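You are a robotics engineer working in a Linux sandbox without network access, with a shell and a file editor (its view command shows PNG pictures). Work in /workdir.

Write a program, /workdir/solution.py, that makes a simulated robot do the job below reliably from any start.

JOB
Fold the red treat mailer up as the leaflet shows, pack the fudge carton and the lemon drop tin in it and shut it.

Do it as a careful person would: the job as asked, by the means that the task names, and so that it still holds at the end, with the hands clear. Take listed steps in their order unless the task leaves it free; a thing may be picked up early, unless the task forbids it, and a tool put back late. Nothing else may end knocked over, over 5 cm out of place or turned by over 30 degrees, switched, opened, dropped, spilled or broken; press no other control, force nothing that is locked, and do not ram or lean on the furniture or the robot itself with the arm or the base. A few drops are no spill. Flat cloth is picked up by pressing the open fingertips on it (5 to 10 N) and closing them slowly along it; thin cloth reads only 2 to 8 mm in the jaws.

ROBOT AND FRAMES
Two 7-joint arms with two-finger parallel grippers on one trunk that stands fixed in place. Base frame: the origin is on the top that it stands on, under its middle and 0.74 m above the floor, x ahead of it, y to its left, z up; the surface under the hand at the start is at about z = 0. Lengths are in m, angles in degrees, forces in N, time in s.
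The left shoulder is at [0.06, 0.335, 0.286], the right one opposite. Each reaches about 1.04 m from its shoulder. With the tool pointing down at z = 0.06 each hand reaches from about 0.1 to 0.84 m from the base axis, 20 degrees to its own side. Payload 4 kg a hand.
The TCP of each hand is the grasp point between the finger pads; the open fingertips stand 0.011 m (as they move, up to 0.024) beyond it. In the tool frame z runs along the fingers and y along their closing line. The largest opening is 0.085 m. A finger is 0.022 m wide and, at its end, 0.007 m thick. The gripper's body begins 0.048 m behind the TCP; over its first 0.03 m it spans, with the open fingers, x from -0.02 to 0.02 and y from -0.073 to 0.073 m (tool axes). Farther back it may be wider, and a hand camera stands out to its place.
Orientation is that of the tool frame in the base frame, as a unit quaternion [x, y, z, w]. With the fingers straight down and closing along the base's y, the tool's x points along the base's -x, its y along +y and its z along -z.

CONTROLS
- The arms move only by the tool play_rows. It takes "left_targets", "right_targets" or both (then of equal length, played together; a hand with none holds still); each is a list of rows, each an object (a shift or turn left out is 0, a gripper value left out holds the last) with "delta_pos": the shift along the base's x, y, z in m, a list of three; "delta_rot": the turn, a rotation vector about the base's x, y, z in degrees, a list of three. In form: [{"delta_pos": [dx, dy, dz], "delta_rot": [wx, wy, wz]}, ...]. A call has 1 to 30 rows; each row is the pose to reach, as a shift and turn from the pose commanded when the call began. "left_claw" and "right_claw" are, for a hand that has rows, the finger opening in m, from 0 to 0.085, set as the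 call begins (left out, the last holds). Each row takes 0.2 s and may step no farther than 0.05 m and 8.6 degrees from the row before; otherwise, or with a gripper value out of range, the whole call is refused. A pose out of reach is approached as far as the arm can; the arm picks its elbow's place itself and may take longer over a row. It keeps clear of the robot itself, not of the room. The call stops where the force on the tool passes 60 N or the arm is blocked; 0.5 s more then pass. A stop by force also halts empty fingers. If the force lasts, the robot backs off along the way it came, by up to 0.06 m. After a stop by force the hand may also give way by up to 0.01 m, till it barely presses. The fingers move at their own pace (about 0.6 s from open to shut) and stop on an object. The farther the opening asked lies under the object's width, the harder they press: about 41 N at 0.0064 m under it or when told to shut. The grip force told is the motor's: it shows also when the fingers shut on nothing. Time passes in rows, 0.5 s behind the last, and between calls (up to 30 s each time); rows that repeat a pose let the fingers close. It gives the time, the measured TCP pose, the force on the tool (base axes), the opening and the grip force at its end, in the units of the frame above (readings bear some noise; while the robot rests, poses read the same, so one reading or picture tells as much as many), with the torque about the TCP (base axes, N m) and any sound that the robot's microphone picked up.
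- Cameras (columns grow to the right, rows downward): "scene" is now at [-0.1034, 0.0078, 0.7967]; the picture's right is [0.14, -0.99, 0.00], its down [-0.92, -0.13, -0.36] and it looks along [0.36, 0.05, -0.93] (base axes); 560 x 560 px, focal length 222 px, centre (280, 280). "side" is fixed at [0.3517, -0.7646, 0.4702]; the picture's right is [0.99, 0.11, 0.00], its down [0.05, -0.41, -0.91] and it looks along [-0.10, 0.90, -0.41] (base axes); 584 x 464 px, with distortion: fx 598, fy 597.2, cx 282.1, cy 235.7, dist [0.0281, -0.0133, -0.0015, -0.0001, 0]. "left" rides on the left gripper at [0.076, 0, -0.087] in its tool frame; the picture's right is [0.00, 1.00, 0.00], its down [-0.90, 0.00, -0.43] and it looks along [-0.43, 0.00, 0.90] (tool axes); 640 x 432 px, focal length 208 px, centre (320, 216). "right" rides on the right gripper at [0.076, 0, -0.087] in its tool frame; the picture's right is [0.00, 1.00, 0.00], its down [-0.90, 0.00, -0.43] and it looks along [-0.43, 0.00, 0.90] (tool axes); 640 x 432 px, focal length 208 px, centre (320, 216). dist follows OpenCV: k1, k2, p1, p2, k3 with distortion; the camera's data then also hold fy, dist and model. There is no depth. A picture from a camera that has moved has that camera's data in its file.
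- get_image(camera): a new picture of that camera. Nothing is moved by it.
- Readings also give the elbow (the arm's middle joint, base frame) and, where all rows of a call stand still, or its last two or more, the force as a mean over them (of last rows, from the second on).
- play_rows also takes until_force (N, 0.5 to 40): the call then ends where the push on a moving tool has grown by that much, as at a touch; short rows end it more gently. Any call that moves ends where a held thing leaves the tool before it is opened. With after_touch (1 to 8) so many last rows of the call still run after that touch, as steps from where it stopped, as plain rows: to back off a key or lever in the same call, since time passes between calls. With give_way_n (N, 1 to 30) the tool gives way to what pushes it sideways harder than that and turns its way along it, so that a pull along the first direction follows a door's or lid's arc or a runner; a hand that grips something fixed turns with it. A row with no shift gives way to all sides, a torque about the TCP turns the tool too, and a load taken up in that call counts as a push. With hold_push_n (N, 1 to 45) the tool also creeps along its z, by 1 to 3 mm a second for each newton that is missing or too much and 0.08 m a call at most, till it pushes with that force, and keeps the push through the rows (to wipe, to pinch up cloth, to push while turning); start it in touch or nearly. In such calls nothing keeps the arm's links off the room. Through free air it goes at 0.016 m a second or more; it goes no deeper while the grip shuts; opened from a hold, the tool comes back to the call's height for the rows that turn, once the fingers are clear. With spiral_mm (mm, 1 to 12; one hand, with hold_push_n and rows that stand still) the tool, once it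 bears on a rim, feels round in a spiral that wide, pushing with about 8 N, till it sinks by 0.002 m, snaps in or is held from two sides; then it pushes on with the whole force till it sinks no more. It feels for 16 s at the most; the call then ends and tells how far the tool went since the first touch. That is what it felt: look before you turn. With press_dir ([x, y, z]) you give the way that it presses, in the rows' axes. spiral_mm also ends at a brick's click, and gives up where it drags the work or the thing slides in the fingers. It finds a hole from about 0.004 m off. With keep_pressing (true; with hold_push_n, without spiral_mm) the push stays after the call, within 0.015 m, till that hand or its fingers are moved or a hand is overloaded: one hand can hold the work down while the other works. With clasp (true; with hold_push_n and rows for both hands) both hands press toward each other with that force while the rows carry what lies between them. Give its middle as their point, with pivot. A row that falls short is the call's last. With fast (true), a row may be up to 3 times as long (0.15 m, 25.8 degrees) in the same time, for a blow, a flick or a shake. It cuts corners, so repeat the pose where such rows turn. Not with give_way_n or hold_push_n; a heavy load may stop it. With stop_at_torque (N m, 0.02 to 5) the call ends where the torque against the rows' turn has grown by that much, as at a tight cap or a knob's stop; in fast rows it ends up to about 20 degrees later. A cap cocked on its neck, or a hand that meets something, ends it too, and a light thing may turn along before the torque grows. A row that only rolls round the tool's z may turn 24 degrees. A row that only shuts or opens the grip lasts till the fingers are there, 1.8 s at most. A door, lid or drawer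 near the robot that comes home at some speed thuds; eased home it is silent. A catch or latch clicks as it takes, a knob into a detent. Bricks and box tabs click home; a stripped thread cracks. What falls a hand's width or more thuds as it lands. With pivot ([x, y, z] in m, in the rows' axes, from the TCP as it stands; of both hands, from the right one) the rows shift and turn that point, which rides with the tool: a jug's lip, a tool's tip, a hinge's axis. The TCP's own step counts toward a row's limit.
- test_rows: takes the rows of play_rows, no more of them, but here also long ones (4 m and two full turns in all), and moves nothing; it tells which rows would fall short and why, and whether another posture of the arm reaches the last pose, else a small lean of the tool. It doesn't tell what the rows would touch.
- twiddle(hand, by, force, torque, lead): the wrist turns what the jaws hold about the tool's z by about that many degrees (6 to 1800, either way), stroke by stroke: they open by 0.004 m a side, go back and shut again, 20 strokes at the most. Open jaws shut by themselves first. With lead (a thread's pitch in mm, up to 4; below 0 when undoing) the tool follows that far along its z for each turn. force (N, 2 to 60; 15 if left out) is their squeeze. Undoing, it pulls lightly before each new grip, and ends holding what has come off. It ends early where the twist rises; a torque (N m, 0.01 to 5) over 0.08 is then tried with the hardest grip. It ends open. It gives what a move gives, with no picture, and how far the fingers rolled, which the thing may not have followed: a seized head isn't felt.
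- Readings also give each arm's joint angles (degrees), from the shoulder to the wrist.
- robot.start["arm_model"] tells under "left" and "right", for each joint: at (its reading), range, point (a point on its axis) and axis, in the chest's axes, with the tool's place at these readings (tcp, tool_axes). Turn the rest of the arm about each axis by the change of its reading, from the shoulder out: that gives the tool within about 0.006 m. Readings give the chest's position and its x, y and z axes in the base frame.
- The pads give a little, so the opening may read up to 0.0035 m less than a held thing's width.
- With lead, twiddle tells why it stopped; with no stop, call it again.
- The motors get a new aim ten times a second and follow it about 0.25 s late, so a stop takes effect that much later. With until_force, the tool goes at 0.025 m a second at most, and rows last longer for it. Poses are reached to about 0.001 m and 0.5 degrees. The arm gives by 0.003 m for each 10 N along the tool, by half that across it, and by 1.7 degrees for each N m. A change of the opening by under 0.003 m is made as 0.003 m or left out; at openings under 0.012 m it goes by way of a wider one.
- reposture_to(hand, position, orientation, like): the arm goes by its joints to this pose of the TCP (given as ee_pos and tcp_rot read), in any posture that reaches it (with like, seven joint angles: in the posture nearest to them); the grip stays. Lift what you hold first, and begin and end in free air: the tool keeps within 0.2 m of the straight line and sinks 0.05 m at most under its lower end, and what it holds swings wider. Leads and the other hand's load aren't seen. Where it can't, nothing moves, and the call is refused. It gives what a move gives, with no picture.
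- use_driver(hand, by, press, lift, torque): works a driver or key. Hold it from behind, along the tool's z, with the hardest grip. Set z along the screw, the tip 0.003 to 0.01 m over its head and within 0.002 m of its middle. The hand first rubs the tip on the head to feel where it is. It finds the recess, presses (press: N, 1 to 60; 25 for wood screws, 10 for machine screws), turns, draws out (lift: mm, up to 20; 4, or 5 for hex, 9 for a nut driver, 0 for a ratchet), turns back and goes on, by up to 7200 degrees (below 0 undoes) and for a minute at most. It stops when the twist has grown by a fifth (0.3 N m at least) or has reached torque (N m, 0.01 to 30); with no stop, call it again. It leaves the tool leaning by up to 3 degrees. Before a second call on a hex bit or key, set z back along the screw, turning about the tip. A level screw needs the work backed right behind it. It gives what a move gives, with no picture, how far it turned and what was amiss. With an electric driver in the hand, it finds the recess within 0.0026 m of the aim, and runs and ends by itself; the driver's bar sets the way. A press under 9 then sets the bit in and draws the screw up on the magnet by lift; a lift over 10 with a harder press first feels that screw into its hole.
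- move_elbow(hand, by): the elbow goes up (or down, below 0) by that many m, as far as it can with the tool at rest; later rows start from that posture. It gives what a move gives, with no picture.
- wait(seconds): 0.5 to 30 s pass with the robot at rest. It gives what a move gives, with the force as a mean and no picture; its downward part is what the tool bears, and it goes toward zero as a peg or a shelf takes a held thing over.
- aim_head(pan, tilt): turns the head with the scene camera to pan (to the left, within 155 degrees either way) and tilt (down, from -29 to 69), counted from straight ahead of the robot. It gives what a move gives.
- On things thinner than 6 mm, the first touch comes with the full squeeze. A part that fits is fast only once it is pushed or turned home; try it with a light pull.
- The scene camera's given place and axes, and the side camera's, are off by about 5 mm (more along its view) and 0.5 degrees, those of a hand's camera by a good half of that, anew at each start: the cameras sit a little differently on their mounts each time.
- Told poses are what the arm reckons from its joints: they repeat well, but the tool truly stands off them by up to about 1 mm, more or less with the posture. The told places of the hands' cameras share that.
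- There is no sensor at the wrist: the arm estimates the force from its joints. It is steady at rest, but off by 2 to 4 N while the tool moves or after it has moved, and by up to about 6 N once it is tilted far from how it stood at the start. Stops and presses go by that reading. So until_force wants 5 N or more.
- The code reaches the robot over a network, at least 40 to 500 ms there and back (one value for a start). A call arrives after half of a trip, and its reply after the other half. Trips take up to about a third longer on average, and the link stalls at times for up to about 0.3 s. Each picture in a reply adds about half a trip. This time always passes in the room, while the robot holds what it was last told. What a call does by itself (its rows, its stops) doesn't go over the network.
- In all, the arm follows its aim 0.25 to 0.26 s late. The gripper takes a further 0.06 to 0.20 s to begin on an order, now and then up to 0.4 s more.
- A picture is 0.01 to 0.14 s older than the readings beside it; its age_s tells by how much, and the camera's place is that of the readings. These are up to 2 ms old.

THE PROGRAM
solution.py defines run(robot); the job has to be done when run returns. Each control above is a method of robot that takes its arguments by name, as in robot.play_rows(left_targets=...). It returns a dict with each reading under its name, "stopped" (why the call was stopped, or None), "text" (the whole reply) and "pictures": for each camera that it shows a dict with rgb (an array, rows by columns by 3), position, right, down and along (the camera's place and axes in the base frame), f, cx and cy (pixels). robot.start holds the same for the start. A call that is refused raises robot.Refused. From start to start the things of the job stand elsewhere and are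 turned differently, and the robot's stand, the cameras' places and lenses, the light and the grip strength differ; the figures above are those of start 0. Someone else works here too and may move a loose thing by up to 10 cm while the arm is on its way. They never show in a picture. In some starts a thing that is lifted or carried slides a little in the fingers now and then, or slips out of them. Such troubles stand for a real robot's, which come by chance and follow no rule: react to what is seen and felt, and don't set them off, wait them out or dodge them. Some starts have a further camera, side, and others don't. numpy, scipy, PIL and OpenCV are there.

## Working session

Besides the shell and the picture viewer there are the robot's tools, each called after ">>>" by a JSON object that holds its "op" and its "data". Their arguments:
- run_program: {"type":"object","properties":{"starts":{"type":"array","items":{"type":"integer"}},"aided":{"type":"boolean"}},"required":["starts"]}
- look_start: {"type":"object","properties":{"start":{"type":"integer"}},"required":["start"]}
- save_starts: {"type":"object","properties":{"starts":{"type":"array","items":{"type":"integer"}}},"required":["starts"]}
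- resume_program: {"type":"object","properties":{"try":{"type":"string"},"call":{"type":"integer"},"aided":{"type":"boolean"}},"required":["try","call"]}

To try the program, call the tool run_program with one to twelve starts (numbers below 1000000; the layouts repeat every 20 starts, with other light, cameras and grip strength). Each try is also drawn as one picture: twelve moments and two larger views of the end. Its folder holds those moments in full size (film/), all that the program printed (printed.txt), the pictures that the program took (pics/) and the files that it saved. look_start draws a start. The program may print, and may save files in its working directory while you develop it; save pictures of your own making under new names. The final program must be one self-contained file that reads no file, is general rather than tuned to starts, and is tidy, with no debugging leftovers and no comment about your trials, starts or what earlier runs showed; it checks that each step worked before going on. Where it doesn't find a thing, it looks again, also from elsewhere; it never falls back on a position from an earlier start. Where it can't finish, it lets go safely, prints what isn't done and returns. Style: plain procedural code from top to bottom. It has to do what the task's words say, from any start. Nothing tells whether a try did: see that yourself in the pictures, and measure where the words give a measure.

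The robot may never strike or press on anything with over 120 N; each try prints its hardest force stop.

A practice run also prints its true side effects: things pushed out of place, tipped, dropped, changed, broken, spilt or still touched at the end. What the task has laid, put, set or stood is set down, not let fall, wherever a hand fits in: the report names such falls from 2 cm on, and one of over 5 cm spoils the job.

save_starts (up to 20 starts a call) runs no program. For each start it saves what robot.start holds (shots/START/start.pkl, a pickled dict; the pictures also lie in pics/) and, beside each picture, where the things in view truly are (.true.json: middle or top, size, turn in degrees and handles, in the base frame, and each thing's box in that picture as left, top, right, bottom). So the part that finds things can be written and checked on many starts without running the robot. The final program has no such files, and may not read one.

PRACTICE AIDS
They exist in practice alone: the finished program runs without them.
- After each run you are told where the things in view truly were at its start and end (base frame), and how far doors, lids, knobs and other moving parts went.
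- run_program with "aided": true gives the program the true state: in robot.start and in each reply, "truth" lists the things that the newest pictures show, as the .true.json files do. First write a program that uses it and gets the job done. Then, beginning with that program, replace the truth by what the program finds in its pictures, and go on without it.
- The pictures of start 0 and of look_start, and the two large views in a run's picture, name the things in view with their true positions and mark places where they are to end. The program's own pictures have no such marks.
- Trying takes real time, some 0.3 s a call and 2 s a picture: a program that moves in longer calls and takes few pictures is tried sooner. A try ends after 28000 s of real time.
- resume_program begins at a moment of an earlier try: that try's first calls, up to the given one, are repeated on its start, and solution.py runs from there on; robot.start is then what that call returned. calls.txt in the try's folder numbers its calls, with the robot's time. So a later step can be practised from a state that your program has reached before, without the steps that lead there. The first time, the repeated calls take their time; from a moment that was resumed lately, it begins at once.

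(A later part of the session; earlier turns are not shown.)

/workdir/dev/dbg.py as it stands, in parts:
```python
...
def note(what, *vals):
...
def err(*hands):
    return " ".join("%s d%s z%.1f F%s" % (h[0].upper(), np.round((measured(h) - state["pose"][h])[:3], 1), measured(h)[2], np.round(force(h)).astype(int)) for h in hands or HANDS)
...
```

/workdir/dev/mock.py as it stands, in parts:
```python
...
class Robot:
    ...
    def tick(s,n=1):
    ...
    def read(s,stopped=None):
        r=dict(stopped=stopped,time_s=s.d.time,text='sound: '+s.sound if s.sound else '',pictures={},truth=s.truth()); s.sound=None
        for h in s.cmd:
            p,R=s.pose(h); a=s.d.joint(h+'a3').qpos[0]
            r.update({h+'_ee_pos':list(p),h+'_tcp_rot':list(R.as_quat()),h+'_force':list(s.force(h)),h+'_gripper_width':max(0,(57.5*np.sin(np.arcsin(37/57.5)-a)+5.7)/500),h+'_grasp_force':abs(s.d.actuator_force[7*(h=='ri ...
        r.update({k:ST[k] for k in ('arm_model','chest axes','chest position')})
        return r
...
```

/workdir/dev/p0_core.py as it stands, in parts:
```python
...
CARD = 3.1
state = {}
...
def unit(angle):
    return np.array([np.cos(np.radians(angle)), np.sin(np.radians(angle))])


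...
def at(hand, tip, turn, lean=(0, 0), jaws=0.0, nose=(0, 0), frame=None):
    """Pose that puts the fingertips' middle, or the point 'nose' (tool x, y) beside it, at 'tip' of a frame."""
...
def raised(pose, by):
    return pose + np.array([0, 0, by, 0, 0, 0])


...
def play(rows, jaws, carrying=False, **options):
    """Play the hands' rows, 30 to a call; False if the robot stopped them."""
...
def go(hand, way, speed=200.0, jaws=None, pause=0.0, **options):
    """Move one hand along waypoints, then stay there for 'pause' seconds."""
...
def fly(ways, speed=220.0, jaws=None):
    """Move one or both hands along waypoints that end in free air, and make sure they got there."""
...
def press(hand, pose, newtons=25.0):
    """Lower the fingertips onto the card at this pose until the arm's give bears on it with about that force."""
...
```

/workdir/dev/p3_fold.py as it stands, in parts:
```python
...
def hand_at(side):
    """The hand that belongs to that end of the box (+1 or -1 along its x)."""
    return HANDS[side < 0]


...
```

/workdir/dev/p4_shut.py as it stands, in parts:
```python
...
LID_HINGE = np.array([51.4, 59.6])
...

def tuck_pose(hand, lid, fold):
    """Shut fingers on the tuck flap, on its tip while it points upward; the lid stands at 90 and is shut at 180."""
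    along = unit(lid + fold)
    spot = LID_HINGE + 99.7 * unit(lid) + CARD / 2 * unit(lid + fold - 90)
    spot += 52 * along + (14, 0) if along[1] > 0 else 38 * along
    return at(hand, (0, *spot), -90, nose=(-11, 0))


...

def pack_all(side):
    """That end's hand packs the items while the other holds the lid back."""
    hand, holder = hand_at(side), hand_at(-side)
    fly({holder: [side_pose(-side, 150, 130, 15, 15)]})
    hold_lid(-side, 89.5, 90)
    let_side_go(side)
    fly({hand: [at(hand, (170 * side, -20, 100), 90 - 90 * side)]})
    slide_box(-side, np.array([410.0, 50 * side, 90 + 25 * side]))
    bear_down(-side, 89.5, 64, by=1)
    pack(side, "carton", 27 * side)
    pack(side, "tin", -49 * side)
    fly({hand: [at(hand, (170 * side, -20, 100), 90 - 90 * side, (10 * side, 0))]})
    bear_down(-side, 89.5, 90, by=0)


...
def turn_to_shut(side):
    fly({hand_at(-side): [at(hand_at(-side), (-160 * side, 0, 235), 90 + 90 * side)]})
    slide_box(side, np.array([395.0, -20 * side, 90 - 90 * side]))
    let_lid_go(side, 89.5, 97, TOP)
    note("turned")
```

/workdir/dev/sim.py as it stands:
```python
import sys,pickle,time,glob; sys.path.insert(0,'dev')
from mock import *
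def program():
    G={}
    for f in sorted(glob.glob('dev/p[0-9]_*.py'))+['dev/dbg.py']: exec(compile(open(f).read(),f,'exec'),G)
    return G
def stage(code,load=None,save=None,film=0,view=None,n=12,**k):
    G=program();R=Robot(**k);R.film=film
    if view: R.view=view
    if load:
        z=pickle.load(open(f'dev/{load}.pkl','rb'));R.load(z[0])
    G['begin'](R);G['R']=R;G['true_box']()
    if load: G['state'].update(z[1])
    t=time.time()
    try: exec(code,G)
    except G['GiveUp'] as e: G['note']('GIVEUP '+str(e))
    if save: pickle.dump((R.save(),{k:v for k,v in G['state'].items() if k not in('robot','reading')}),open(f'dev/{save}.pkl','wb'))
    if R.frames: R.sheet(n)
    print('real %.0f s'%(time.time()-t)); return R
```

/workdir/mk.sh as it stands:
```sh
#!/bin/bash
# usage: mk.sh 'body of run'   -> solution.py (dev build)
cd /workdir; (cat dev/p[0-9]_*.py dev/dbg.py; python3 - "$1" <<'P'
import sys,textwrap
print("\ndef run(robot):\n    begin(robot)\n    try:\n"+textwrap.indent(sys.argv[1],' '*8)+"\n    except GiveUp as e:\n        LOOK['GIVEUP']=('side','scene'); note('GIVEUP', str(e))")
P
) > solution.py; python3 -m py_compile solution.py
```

```bash
cd /workdir && python3 - <<'P'
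s=open('dev/p4_shut.py').read()
a=s.index('def tuck_pose'); b=s.index('def pack_all')
s=s[:a]+'''def tuck_pose(hand, lid, fold, reach=38.0, lean=0.0):
    """Shut fingers on the tuck flap, on its tip while it points upward; the lid stands at 90 and is shut at 180."""
    along = unit(lid + fold)
    spot = LID_HINGE + 99.7 * unit(lid) + CARD / 2 * unit(lid + fold - 90)
    spot += 52 * along + (52 - reach, 0) if along[1] > 0 else reach * along
    return at(hand, (0, *spot), -90, (0, -lean), nose=(-11, 0))


def ridge_pose(hand, lid):
    """Shut fingers on the crease between lid and tuck flap."""
    spot = LID_HINGE + 99.7 * unit(lid) + (0, np.interp(lid, [105, 135], [-0.5, 1.7]))
    return at(hand, (0, *spot), 90, (0, np.interp(lid, [105, 143, 160, 178], [0, 24, 22, 0])))


def fold_tuck(side):
    """That end's hand backs the box while a fingertip of the other bends the tuck flap down."""
    back, front = hand_at(side), hand_at(-side)

    def behind(y, z):
        return at(back, (0, y, z), 90, (0, 28), jaws=60, nose=(-11, 0))
    way = [tuck_pose(front, lid, fold) for lid, fold in ((91, 19), (93, 40), (96, 60), (99, 80), (101, 100))]
    fly({back: [at(back, (50 * side, 140, 215), 90 - 45 * side, (10 * side, 15)), behind(110, 110), behind(70, 48),
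                behind(56, 48)],
         front: [at(front, (0, -100, 235), -90), raised(way[0], 15)]}, jaws={back: 60, front: 0})
    note("backed")
    go(front, way, 60.0)
    note("tucked", err())
    fly({front: [way[3], way[2], raised(way[2], 15), at(front, (0, -135, 190), -90, (0, -28))],
         back: [behind(80, 60), behind(110, 175)]}, 150.0)
    note("tuck free")


def shut_lid(side):
    """That end's hand carries the lid down while the other guides the tuck flap in behind the front wall."""
    back, front = hand_at(side), hand_at(-side)
    fly({back: [at(back, (0, 95, 185), 90), raised(ridge_pose(back, 96), 22)]}, jaws={back: 0})
    go(back, [ridge_pose(back, lid) for lid in (96, 105, 115, 125, 135, 143)], 50.0)
    note("lowered", err())
    fly({front: [tuck_pose(front, 143, 37.1, 44, 28) + np.array([0, 0, 8, 0, 0, 0])]})
    go(front, [tuck_pose(front, 143, fold, 44, 28) for fold in (50, 65, 80, 95, 105, 114)], 50.0)
    note("guided", err())
    steps = (146, 114, 41), (150, 113, 36), (154, 112, 31), (158, 110, 26)
    play({back: [ridge_pose(back, lid) for lid, _, _ in steps],
          front: [tuck_pose(front, *step, 28) for step in steps]}, {})
    note("entered", err())
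    fly({front: [at(front, (0, -100, 85), -90, (0, -28)), at(front, (0, -160, 190), -90, (0, -10))]})
    note("front free")
    go(back, [ridge_pose(back, lid) for lid in (165, 172, 178)], 40.0)
    press(back, ridge_pose(back, 180), 12)
    go(back, [state["pose"][back]], pause=6.0)
    note("home", err())
    fly({back: [raised(ridge_pose(back, 180), 40), at(back, (0, 120, 190), 90)]})
    note("shut")


'''+s[b:]
open('dev/p4_shut.py','w').write(s)
P
cat > t.py <<'P'
import sys; sys.path.insert(0,'dev')
from sim import *
LOCK='''
for j in ("fw","bw"): R.m.jnt_range[R.m.joint(j).id]=np.radians([89,90]); R.m.jnt_solimp[R.m.joint(j).id][:2]=.99,.999; R.m.jnt_solref[R.m.joint(j).id][0]=.005
ONLY[0]="^(lid|tf)"
'''
R=stage(LOCK+'''
R.d.qpos[-14:]=[.44,-.32,.009,1,0,0,0,.335,-.32,.0085,1,0,0,0]
fold_tuck(-1);shut_lid(-1);R.tick(50);note("end")''',load='winged',film=2,view=(0,3,1.0))
P
python3 t.py
```

```text
 448 backed  | off 0.8 0.0 -0.1 tilt 0 lid=3 tf=20 || 
 451 tucked L d[-0.3  0.8  1.1] z170.5 F[0 3 5] R d[ 0.1 -0.5 -1.5] z58.1 F[ 0 -2 -1] | off 0.9 0.0 0.0 tilt 4 lid=19 tf=93 || 
 454 tuck free  | off 0.9 -0.1 0.0 tilt 0 lid=4 tf=43 || 
 459 lowered L d[-0.3  0.2 -0.4] z210.8 F[0 0 0] R d[ 0.1 -0.1 -0.7] z142.5 F[0 0 2] | off 0.9 -0.1 0.0 tilt 0 lid=53 tf=43 || 
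 463 guided L d[-0.3  0.4 -0.1] z93.0 F[0 1 1] R d[ 0.1 -0.  -1.2] z142.0 F[0 0 0] | off 0.6 38.2 0.2 tilt 0 lid=67 tf=54 || 
 465 entered L d[-0.3  0.3 -0.1] z86.9 F[0 0 1] R d[ 0.1 -0.  -1.2] z119.6 F[0 0 0] | off 0.6 38.1 0.2 tilt 2 lid=70 tf=53 || 
 466 front free  | off 0.6 37.8 0.2 tilt 10 lid=66 tf=48 || 
 473 GIVEUP the right hand finds nothing to press on  | off 1.1 41.5 -0.1 tilt 21 lid=86 tf=48 || 
real 4 s
```

View /workdir/v.png

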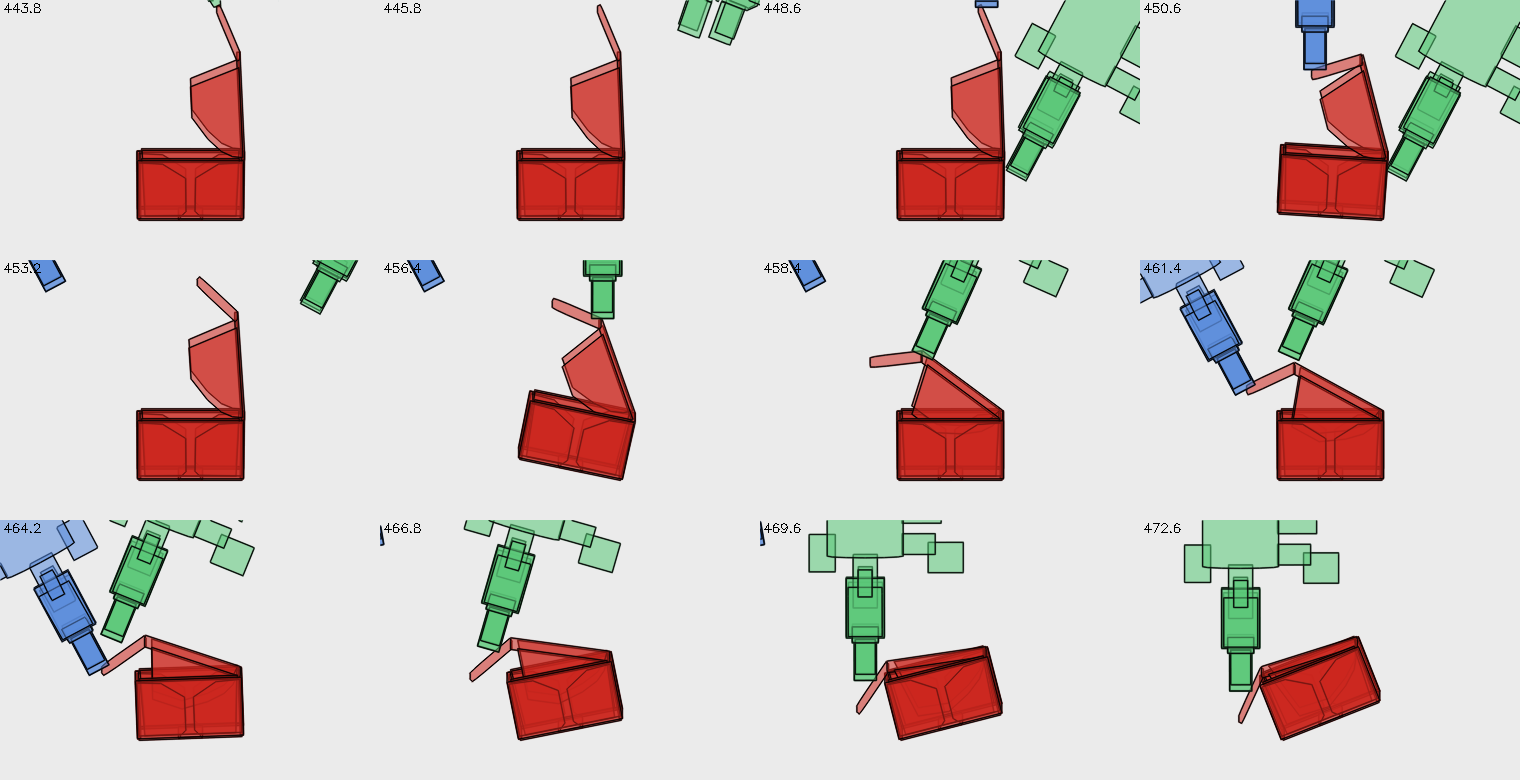

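```bash
cd /workdir && python3 - <<'P'
s=open('dev/p4_shut.py').read()
a=s.index('def ridge_pose'); b=s.index('def pack_all')
s=s[:a]+'''def ridge_pose(hand, lid):
    """Shut fingers on the crease between lid and tuck flap."""
    spot = LID_HINGE + 99.7 * unit(lid) + (-2, np.interp(lid, [105, 135], [-0.3, 1.0]))
    return at(hand, (0, *spot), -90)


def astride_hinge(side, lean, jaws, away=0.0):
    """That end's hand with one fingertip against the back wall; spread, it has the other on the lid."""
    corner = np.array([54.5, 50.0]) + away * unit(90 - lean)
    return at(hand_at(side), (0, *corner), 90 - 90 * side, (0, lean), jaws=jaws,
              nose=(0, -side * jaws / 2 if jaws else 7 * side))


def fold_tuck(side):
    """That end's hand backs the box while a fingertip of the other bends the tuck flap down."""
    back, front = hand_at(side), hand_at(-side)
    way = [tuck_pose(front, lid, fold) for lid, fold in ((91, 19), (93, 40), (96, 60), (99, 80), (101, 100))]
    fly({back: [at(back, (50 * side, 150, 215), 90 - 90 * side, (10 * side, 25)), astride_hinge(side, 50, 0, 70),
                astride_hinge(side, 50, 0, 12), astride_hinge(side, 50, 0, 2)],
         front: [at(front, (0, -100, 235), -90), raised(way[0], 15)]}, jaws={back: 0, front: 0})
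    note("backed")
    go(front, way, 60.0)
    note("tucked", err())
    fly({front: [way[3], way[2], raised(way[2], 15)]}, 150.0)
    note("tuck free")


def shut_lid(side):
    """That end's hand backs the box and lowers the lid while the other guides the tuck flap in."""
    back, front = hand_at(side), hand_at(-side)
    fly({front: [raised(ridge_pose(front, 96), 45), raised(ridge_pose(front, 96), 12)]})
    go(front, [ridge_pose(front, lid) for lid in (96, 105, 115, 125, 135, 146)], 50.0)
    note("lowered", err())
    fly({back: [astride_hinge(side, 50, 0, 45)]})
    fly({back: [astride_hinge(side, 44.5, 70, 30)]}, 60.0, jaws={back: 70})
    go(back, [astride_hinge(side, 44.5, 70)], 50.0)
    way = [tuck_pose(front, 143, fold, 45, 12) for fold in (50, 65, 80, 95, 105, 114)]
    fly({front: [raised(state["pose"][front], 15), raised(way[0], 25)]})
    note("astride", err())
    go(front, way[:3], 50.0)
    note("guided", err())
    go(front, way[3:], 50.0)
    note("guided", err())
    steps = (146, 114, 42), (150, 113, 37), (154, 112, 32), (158, 110, 27)
    play({back: [astride_hinge(side, 187.5 - lid, 70) for lid, _, _ in steps],
          front: [tuck_pose(front, *step, 12) for step in steps]}, {})
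    note("entered", err())
    fly({front: [at(front, (0, -85, 78), -90, (0, -12)), at(front, (0, -110, 130), -90, (0, -12))]})
    note("front free")
    go(back, [astride_hinge(side, lean, 70) for lean in (22, 16, 12)], 40.0)
    note("down", err())
    fly({back: [astride_hinge(side, 12, 70, 50), at(back, (0, 150, 170), 90 - 90 * side, (0, 10))]})
    note("back free")
    fly({front: [at(front, (0, -36, 130), -90), at(front, (0, -36, 85), -90)]})
    press(front, at(front, (0, -36, 60.5), -90), 12)
    go(front, [state["pose"][front]], pause=6.0)
    note("home", err())
    fly({front: [at(front, (0, -36, 110), -90), at(front, (0, -140, 190), -90)]})
    note("shut")


'''+s[b:]
open('dev/p4_shut.py','w').write(s)
P
sed -i '/^R.d.qpos/d' t.py; python3 t.py
```

```text
 447 backed  | off 0.9 0.0 0.0 tilt 0 lid=3 tf=20 || 
 450 tucked L d[-0.3  0.8  1.1] z170.5 F[0 3 5] R d[ 0.1 -0.3 -1.3] z60.1 F[ 0 -1  0] | off 0.9 0.3 0.0 tilt 3 lid=18 tf=93 || 
 451 tuck free  | off 1.0 0.3 0.1 tilt 0 lid=4 tf=43 || 
 455 lowered L d[-0.2  0.9  0.8] z141.2 F[0 4 4] R d[ 0.1 -0.5 -1.3] z60.1 F[ 0 -2 -1] | off 0.8 2.7 0.0 tilt 0 lid=57 tf=42 || 
 461 astride L d[-0.3  0.2 -0.4] z156.7 F[0 0 0] R d[ 0.1 -0.5 -0.6] z85.5 F[ 0 -1  2] | off 0.8 2.0 0.1 tilt 0 lid=53 tf=42 || Ra~CURL:5
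 463 guided L d[-0.3  0.8  0.1] z111.4 F[0 3 2] R d[ 0.  -0.5 -0.9] z85.2 F[ 0 -2  1] | off 0.8 2.1 0.0 tilt 0 lid=54 tf=77 || 
 465 guided L d[-0.3  1.1 -0. ] z97.3 F[0 5 1] R d[ 0.1 -1.  -0.7] z85.4 F[ 0 -4  1] | off 0.8 2.3 0.0 tilt 0 lid=53 tf=109 || 
 466 entered L d[-0.2  1.  -0.1] z91.1 F[0 4 1] R d[ 0.1 -1.1 -0.6] z80.8 F[ 0 -4  2] | off 0.7 2.8 0.0 tilt 0 lid=57 tf=105 || Rb~CURL:16
 468 front free  | off 0.7 1.6 0.0 tilt 0 lid=47 tf=60 || Rb~CURL:20
 469 down L d[-0.3  0.2 -0.4] z153.0 F[0 0 0] R d[ 0.1 -0.3 -0.6] z72.6 F[ 0 -1  2] | off 0.8 -0.8 -0.1 tilt 0 lid=66 tf=60 || Rb~CURL:20
 471 back free  | off 0.8 -5.4 -0.1 tilt 0 lid=31 tf=60 || Rb~CURL:20 Rbkb~lid:1
 477 GIVEUP the left hand finds nothing to press on  | off 0.6 46.9 0.1 tilt 0 lid=58 tf=74 || Lfola~tf:6 Lfolb~tf:2 Llinka~tf:1 Llinkb~tf:1
real 7 s
```

View /workdir/v.png

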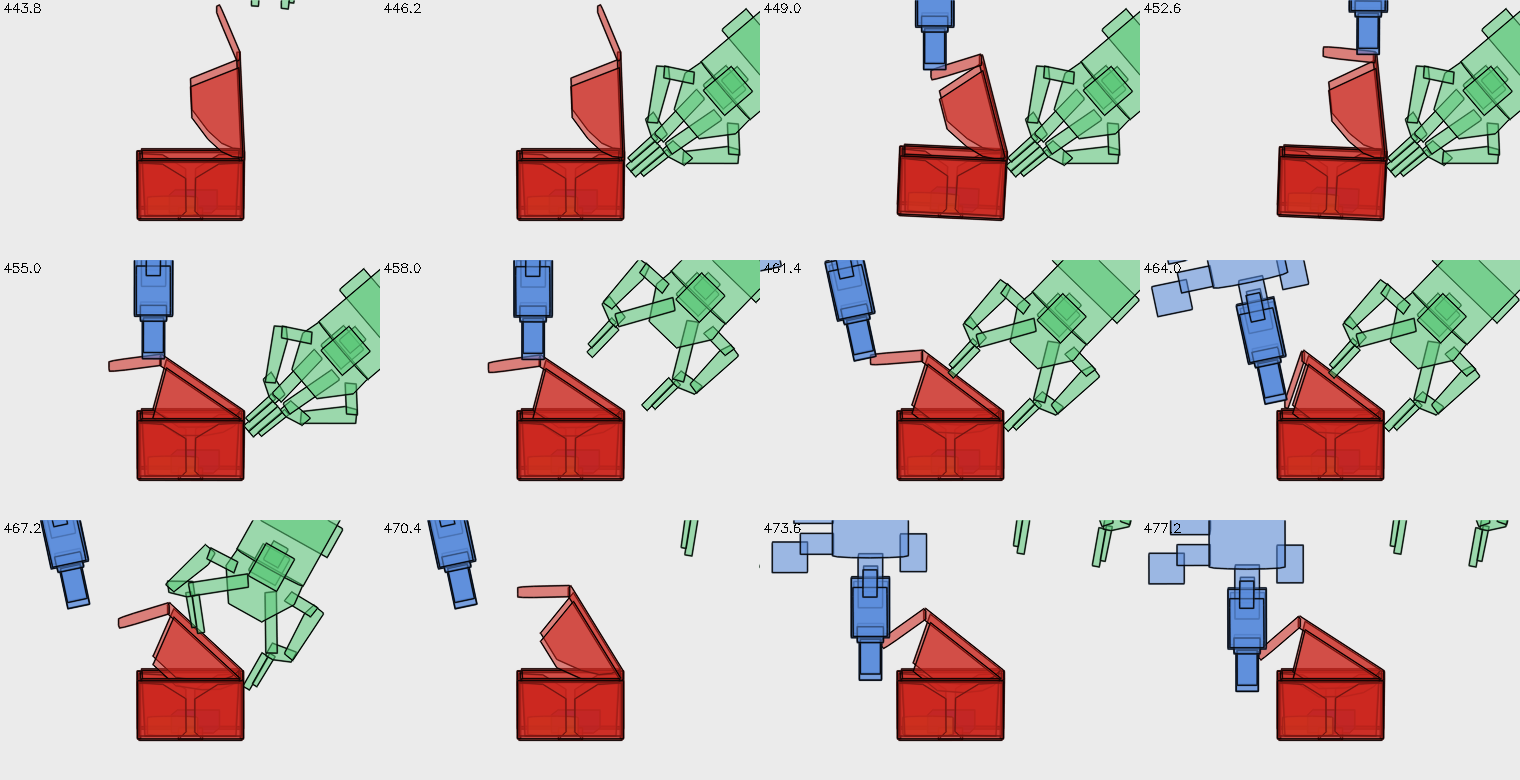

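```bash
cd /workdir && python3 - <<'P'
s=open('dev/p4_shut.py').read()
a=s.index('def astride_hinge'); b=s.index('def fold_tuck')
s=s[:a]+'''def backstop_pose(side, away):
    """That end's shut fingers against the back wall."""
    corner = np.array([55.0, 50.0]) + away * unit(40)
    return at(hand_at(side), (0, *corner), 90 - 90 * side, (0, 50), nose=(0, 7 * side))


def astride_hinge(side, lid, away=0.0):
    """That end's spread fingers, one against the back wall and the other on the lid."""
    corner = np.array([54.0, np.interp(lid, [143, 160], [47, 38])])
    lean = 180 - lid + np.degrees(np.arcsin((CARD / 2 - (corner - LID_HINGE) @ unit(lid - 90)) / 70))
    return at(hand_at(side), (0, *(corner + away * unit(90 - lean))), 90 - 90 * side, (0, lean), jaws=70,
              nose=(0, -35 * side))


'''+s[b:]
s=s.replace('''astride_hinge(side, 50, 0, 70),
                astride_hinge(side, 50, 0, 12), astride_hinge(side, 50, 0, 2)]''','''backstop_pose(side, 70),
                backstop_pose(side, 12), backstop_pose(side, 0)]''')
s=s.replace('astride_hinge(side, 50, 0, 45)','backstop_pose(side, 45)').replace('astride_hinge(side, 44.5, 70, 30)','astride_hinge(side, 143, 30)').replace('astride_hinge(side, 44.5, 70)','astride_hinge(side, 143)').replace('astride_hinge(side, 187.5 - lid, 70)','astride_hinge(side, lid)')
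a=s.index('''    fly({front: [at(front, (0, -85, 78)'''); b=s.index('''    go(front, [state["pose"][front]], pause=6.0)''')
s=s[:a]+'''    fly({front: [at(front, (0, y, z), -90, (0, -12)) for y, z in ((-70, 78), (-72, 112), (-44, 112))]}, 120.0)
    note("front free")
    go(front, [at(front, (0, -44, 88), -90, (0, -6))], 40.0)
    fly({back: [astride_hinge(side, 158, 40), at(back, (0, 150, 170), 90 - 90 * side, (0, 10))]})
    note("back free")
    go(front, [at(front, (0, -47, 72), -90)], 40.0)
    press(front, at(front, (0, -47, 60.5), -90), 12)
'''+s[b:]
s=s.replace('(0, -36, 110)','(0, -47, 110)')
open('dev/p4_shut.py','w').write(s)
P
python3 t.py; ./mk.sh 'state["box"]=np.array([395.,20,180]); state["clicks"]=0; ONLY[0]="^(lid|tf|fw)"; side=-1; ELB[0]=0
for n in ("tucked","backed","lowered","astride","guided","entered","front free","back free","home","shut","end"): LOOK[n]=("side",)
fold_tuck(-1); shut_lid(-1); robot.wait(seconds=10); note("end")'
```

```text
 447 backed  | off 0.9 0.0 0.0 tilt 0 lid=3 tf=20 || 
 450 tucked L d[-0.3  0.8  1.1] z170.5 F[0 3 5] R d[ 0.1 -0.3 -1.3] z58.8 F[ 0 -1  0] | off 0.9 0.3 0.0 tilt 2 lid=16 tf=94 || 
 451 tuck free  | off 1.0 0.3 0.1 tilt 0 lid=4 tf=45 || 
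 455 lowered L d[-0.3  0.9  0.8] z141.1 F[0 4 4] R d[ 0.1 -0.6 -1.1] z59.0 F[ 0 -2  0] | off 0.9 1.8 0.0 tilt 0 lid=57 tf=41 || 
 461 astride L d[-0.3  0.2 -0.4] z156.7 F[0 0 0] R d[ 0.1 -0.4 -0.4] z83.0 F[ 0 -1  3] | off 0.8 1.5 0.1 tilt 0 lid=54 tf=41 || Ra~CURL:4
 463 guided L d[-0.3  0.9  0.1] z111.3 F[0 3 1] R d[ 0.  -0.6 -0.9] z82.5 F[ 0 -2  1] | off 0.8 1.6 0.0 tilt 0 lid=55 tf=75 || 
 465 guided L d[-0.3  1.2 -0. ] z97.3 F[0 5 1] R d[ 0.1 -1.1 -0.7] z82.6 F[ 0 -4  1] | off 0.8 1.9 0.0 tilt 0 lid=55 tf=109 || 
 467 entered L d[-0.2  0.9 -0.2] z91.0 F[0 4 1] R d[ 0.1 -0.7 -0.6] z72.9 F[ 0 -2  2] | off 0.8 3.1 0.0 tilt 0 lid=60 tf=104 || Rb~CURL:14 Ra~CURL:9
 468 front free  | off 0.8 2.9 0.0 tilt 0 lid=45 tf=88 || Ra~CURL:9 Rb~CURL:20
 472 back free  | off 0.8 26.0 0.0 tilt 0 lid=59 tf=76 || Ra~CURL:7 Rb~CURL:20
 477 GIVEUP the left hand finds nothing to press on  | off 0.9 27.8 0.0 tilt 0 lid=78 tf=76 || 
real 7 s
```

```bash
cd /workdir && python3 - <<'P'
s=open('dev/p4_shut.py').read()
a=s.index('def astride_hinge'); b=s.index('def fold_tuck')
s=s[:a]+'''def over_hinge(side, lid, away=0.0):
    """That end's shut fingers down behind the back wall, the shoulder of one finger bearing on the lid."""
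    z = np.interp(lid, [143, 160, 175], [26.5, 19.5, 14.0])
    return at(hand_at(side), (0, 65.0 + away, z + away), 90 - 90 * side)


'''+s[b:]
a=s.index('''    fly({back: [backstop_pose(side, 45)]})'''); b=s.index('''    way = [tuck_pose(front, 143''')
s=s[:a]+'''    fly({back: [backstop_pose(side, 20), over_hinge(side, 143, 14)]})
    go(back, [raised(over_hinge(side, 143), 8), over_hinge(side, 143)], 40.0)
'''+s[b:]
s=s.replace('astride_hinge(side, lid)','over_hinge(side, lid)').replace('astride_hinge(side, 158, 40)','over_hinge(side, 143, 40)')
open('dev/p4_shut.py','w').write(s)
P
python3 t.py; ./mk.sh 'state["box"]=np.array([395.,20,180]); state["clicks"]=0; ONLY[0]="^(lid|tf|fw)"; side=-1; ELB[0]=0
for n in ("tucked","backed","lowered","astride","guided","entered","front free","back free","home","shut","end"): LOOK[n]=("side",)
fold_tuck(-1); shut_lid(-1); robot.wait(seconds=10); note("end")'
```

```text
 447 backed  | off 0.9 0.0 0.0 tilt 0 lid=3 tf=20 || 
 450 tucked L d[-0.3  0.8  1.1] z170.5 F[0 3 5] R d[ 0.1 -0.3 -1.3] z58.8 F[ 0 -1  0] | off 0.9 0.3 0.0 tilt 2 lid=16 tf=94 || 
 451 tuck free  | off 1.0 0.3 0.1 tilt 0 lid=4 tf=45 || 
 455 lowered L d[-0.3  0.9  0.8] z141.1 F[0 4 4] R d[ 0.1 -0.6 -1.1] z59.0 F[ 0 -2  0] | off 0.9 1.8 0.0 tilt 0 lid=57 tf=41 || 
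 461 astride L d[-0.3  0.2 -0.4] z156.7 F[0 0 0] R d[ 0.1 -0.5  0.5] z51.0 F[ 0 -3  6] | off 0.8 -0.4 0.1 tilt 0 lid=55 tf=41 || Rwrist~left_cyl:1 Rbkb~bw:8 Rfolb~lid:5
 463 guided L d[-0.3  1.  -0. ] z111.2 F[0 4 1] R d[ 0.1 -0.6  0. ] z50.6 F[ 0 -3  4] | off 0.9 -0.3 0.1 tilt 0 lid=57 tf=73 || Rfolb~lid:5 Rbkb~bw:1
 464 guided L d[-0.3  1.3 -0. ] z97.3 F[0 5 1] R d[ 0.1 -0.9 -0. ] z50.5 F[ 0 -4  4] | off 0.8 -0.1 0.1 tilt 0 lid=57 tf=111 || Rbkb~bw:1 Rfolb~lid:3
 466 entered L d[-0.3  1.  -0.7] z90.6 F[ 0  4 -1] R d[ 0.  -0.9  3.6] z48.0 F[ 0 -4 16] | off 0.9 0.0 0.1 tilt 0 lid=61 tf=108 || Rbkb~bw:2 Rfolb~lid:8
 468 front free  | off 0.8 -0.1 0.1 tilt 0 lid=61 tf=103 || Rbkb~bw:2 Rfolb~lid:10
 471 back free  | off 0.8 -0.1 0.1 tilt 0 lid=75 tf=100 || Rbkb~bw:5 Rfolb~lid:8
 473 GIVEUP the left hand was stopped: force  | off 0.8 0.2 0.1 tilt 1 lid=80 tf=97 || 
real 6 s
```

View /workdir/v.png

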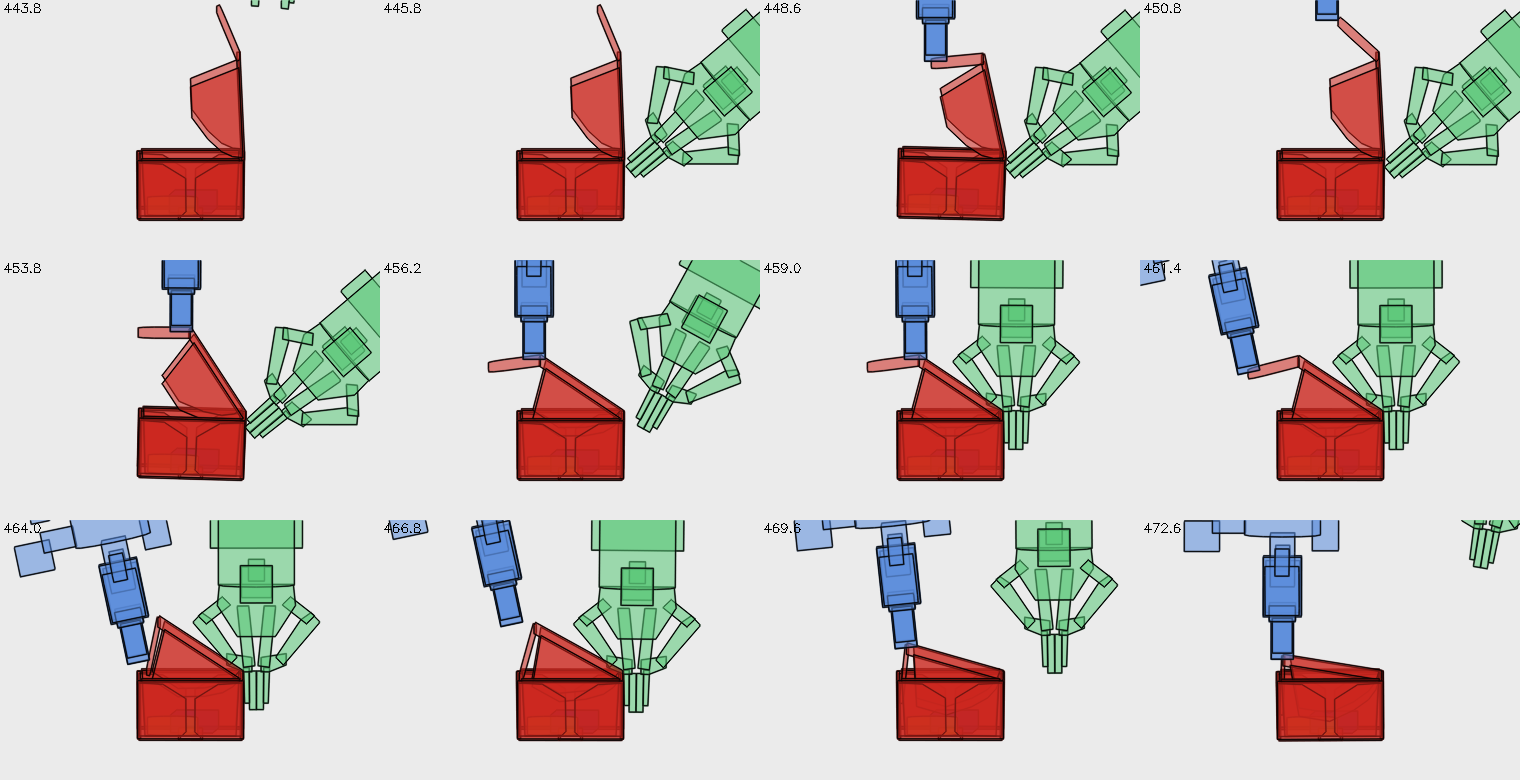

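```bash
cd /workdir && python3 - <<'P'
s=open('dev/p4_shut.py').read()
a=s.index('def tuck_pose'); b=s.index('def pack_all')
s=s[:a]+'''def tuck_pose(hand, lid, fold, reach):
    """Shut fingers on the tuck flap, 'reach' from its crease; the lid stands at 90 and is shut at 180."""
    spot = LID_HINGE + 99.7 * unit(lid) + CARD / 2 * unit(lid + fold - 90) + reach * unit(lid + fold)
    return at(hand, (0, *spot), -90, (0, -26), nose=(-11, 0))


def hinge_pose(side, lean, sink=0.0, away=0.0):
    """Shut fingers against the back wall; as the hand rocks forward or sinks, its knuckle takes the lid down."""
    y = 54.0 + away + (20 + sink) * unit(max(-lean, 0))[1]
    tip = np.array([y, 41.0 - sink]) - 6.5 * unit(90 - lean)
    return at(hand_at(side), (0, *tip), 90 - 90 * side, (0, lean), nose=(0, 11.8 * side))


def shut_lid(side):
    """That end's hand backs the box and lowers the lid while the other guides the tuck flap in."""
    back, front = hand_at(side), hand_at(-side)

    def before(y, z, lean):
        return at(front, (0, y, z), -90, (0, -lean), nose=(-11, 0))
    fly({back: [at(back, (50 * side, 150, 215), 90 - 90 * side, (10 * side, 25)), raised(hinge_pose(side, 38, 0, 45), 50),
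                hinge_pose(side, 38, 0, 12)],
         front: [before(-130, 200, 20), before(-95, 80, 42), before(-66, 44, 42)]}, jaws={back: 0, front: 0})
    play({back: [hinge_pose(side, 38, 0, away) for away in (8, 4, 0)],
          front: [before(y, 44, 42) for y in (-62, -58, -55)]}, {})
    note("backed", err())
    go(back, [hinge_pose(side, lean) for lean in (28, 18, 8)], 50.0)
    note("lowered", err())
    go(back, [hinge_pose(side, lean) for lean in (0, -6, -12)], 50.0)
    note("lowered", err())
    way = [tuck_pose(front, 143, fold, 43) for fold in (10, 30, 50, 65, 80, 95, 105, 114)]
    fly({front: [before(-105, 60, 42), before(-115, 150, 30), raised(way[0], 15)]})
    note("astride", err())
    go(front, way[:4], 50.0)
    note("guided", err())
    go(front, way[4:], 50.0)
    note("guided", err())
    steps = (3, 147, 114, 39), (6, 151, 113, 34), (9, 155, 112, 29), (12, 158, 110, 25), (14, 158, 110, 25)
    play({back: [hinge_pose(side, -12, step[0]) for step in steps],
          front: [tuck_pose(front, *step[1:]) for step in steps]}, {})
    note("entered", err())
    fly({front: [before(-66, 80, 26), before(-70, 112, 26), before(-42, 110, 26)]}, 120.0)
    note("front free")
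    go(front, [before(-38, 88, 26)], 40.0)
    fly({back: [hinge_pose(side, 0, -10, 14), at(back, (0, 150, 170), 90 - 90 * side, (0, 10))]})
    note("back free")
    go(front, [at(front, (0, -46, 72), -90)], 40.0)
    press(front, at(front, (0, -46, 60.5), -90), 12)
    go(front, [state["pose"][front]], pause=6.0)
    note("home", err())
    fly({front: [at(front, (0, -46, 110), -90), at(front, (0, -140, 190), -90)]})
    note("shut")


'''+s[b:]
open('dev/p4_shut.py','w').write(s)
P
sed -i 's/fold_tuck(-1);//; s/film=2,view=(0,3,1.0))/film=2,view=(0,3,0.9),n=16)/' t.py; python3 t.py; ./mk.sh 'state["box"]=np.array([395.,20,180]); state["clicks"]=0; ONLY[0]="^(lid|tf|fw)"; side=-1; ELB[0]=0
for n in ("tucked","backed","lowered","astride","guided","entered","front free","back free","home","shut","end"): LOOK[n]=("side",)
shut_lid(-1); robot.wait(seconds=10); note("end")'
```

```text
 448 backed L d[-0.3  0.2 -0.4] z54.0 F[0 0 0] R d[ 0.1 -0.  -1.2] z46.3 F[0 0 0] | off 0.9 -0.1 0.0 tilt 0 lid=3 tf=20 || 
 450 lowered L d[-0.3  0.6 -0.3] z54.2 F[0 2 0] R d[ 0.1 -0.3 -1. ] z55.7 F[ 0 -1  1] | off 0.9 -2.1 -0.1 tilt 0 lid=28 tf=22 || Rcoupb~lid:1
 452 lowered L d[-0.3  0.7 -0.3] z54.2 F[0 2 0] R d[ 0.1 -0.3 -0.1] z60.5 F[ 0 -2  4] | off 0.9 -2.3 -0.1 tilt 0 lid=50 tf=22 || Rcoupb~lid:1 Rfolb~lid:2
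 454 astride L d[-0.3  0.2 -0.4] z171.8 F[0 0 0] R d[ 0.1 -0.2 -0. ] z60.6 F[ 0 -1  4] | off 0.9 -2.5 -0.1 tilt 0 lid=50 tf=22 || Lwrist~WIDE:3 Rfolb~lid:2
 456 guided L d[-0.3  0.9  0.2] z117.7 F[0 3 2] R d[ 0.1 -0.3 -1.1] z59.5 F[ 0 -1  1] | off 0.9 -1.6 0.0 tilt 0 lid=55 tf=62 || Rfolb~lid:2 Rcoupb~lid:1
 458 guided L d[-0.3  1.4  0.1] z95.0 F[0 5 1] R d[ 0.1 -0.8 -0.8] z59.8 F[ 0 -4  2] | off 0.9 0.0 0.0 tilt 0 lid=55 tf=112 || Rfolb~lid:2
 460 entered L d[-0.3  1.2 -1. ] z87.8 F[ 0  5 -3] R d[0.  0.1 8. ] z54.5 F[ 0 -3 31] | off 0.9 0.1 0.0 tilt 1 lid=65 tf=104 || Rfolb~lid:13 Rbkb~bw:3
 462 front free  | off 0.9 0.1 0.0 tilt 0 lid=74 tf=100 || Rfolb~lid:12 Rbkb~bw:3
 465 back free  | off 0.8 0.6 0.1 tilt 0 lid=77 tf=99 || Rbkb~bw:3 Rfolb~lid:7
 467 GIVEUP the left hand was stopped: force  | off 0.8 2.7 0.1 tilt 1 lid=80 tf=97 || 
real 5 s
```

View /workdir/v.png

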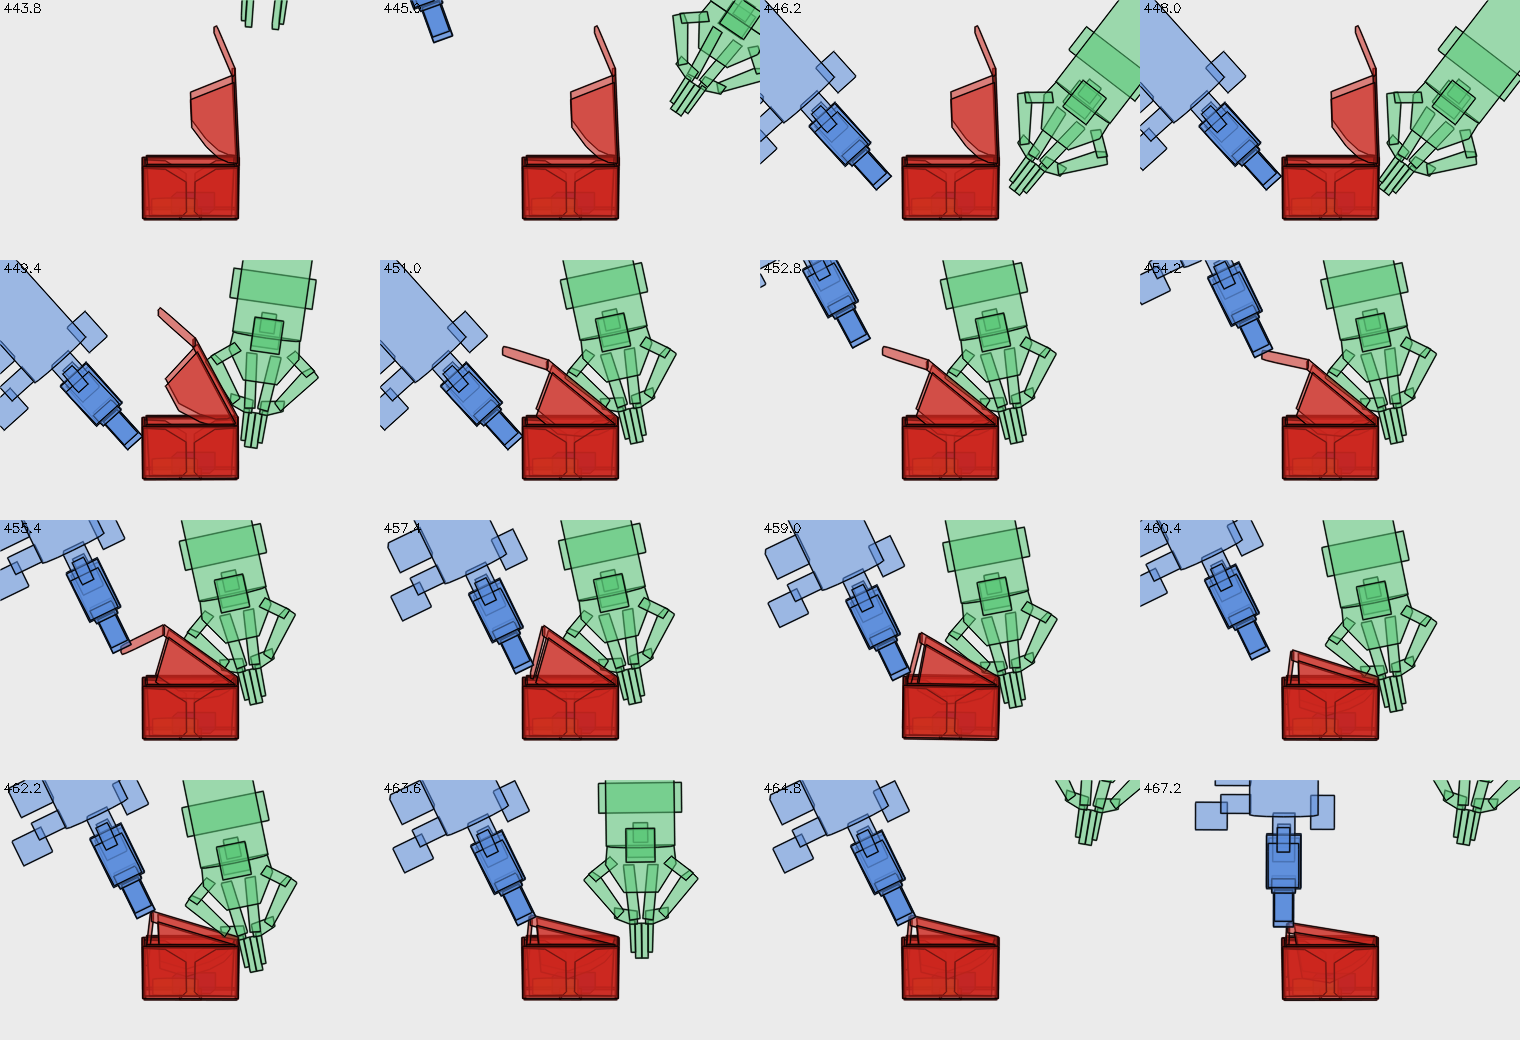

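```bash
cd /workdir && python3 - <<'P'
s=open('dev/p4_shut.py').read()
s=s.replace('np.array([395.0, -20 * side, 90 - 90 * side])','np.array([395.0, 15 * side, 90 - 90 * side])')
s=s.replace('tuck_pose(front, 143, fold, 43)','tuck_pose(front, 143, fold, 41)')
s=s.replace('(3, 147, 114, 39), (6, 151, 113, 34), (9, 155, 112, 29), (12, 158, 110, 25), (14, 158, 110, 25)','(3, 147, 114, 41), (6, 151, 113, 41), (9, 155, 111, 36), (11, 157, 108, 33), (12, 157, 104, 33)')
open('dev/p4_shut.py','w').write(s)
P
./mk.sh 'state["box"]=np.array([410.,-20,90]); state["clicks"]=0; ONLY[0]="^(lid|tf|fw)"; side=-1; ELB[0]=1
for n in ("tucked","backed","lowered","astride","guided","entered","front free","back free","home","shut","end"): LOOK[n]=("side","scene")
turn_to_shut(-1); shut_lid(-1); robot.wait(seconds=10); note("end")'
```

```text
(no output)
```

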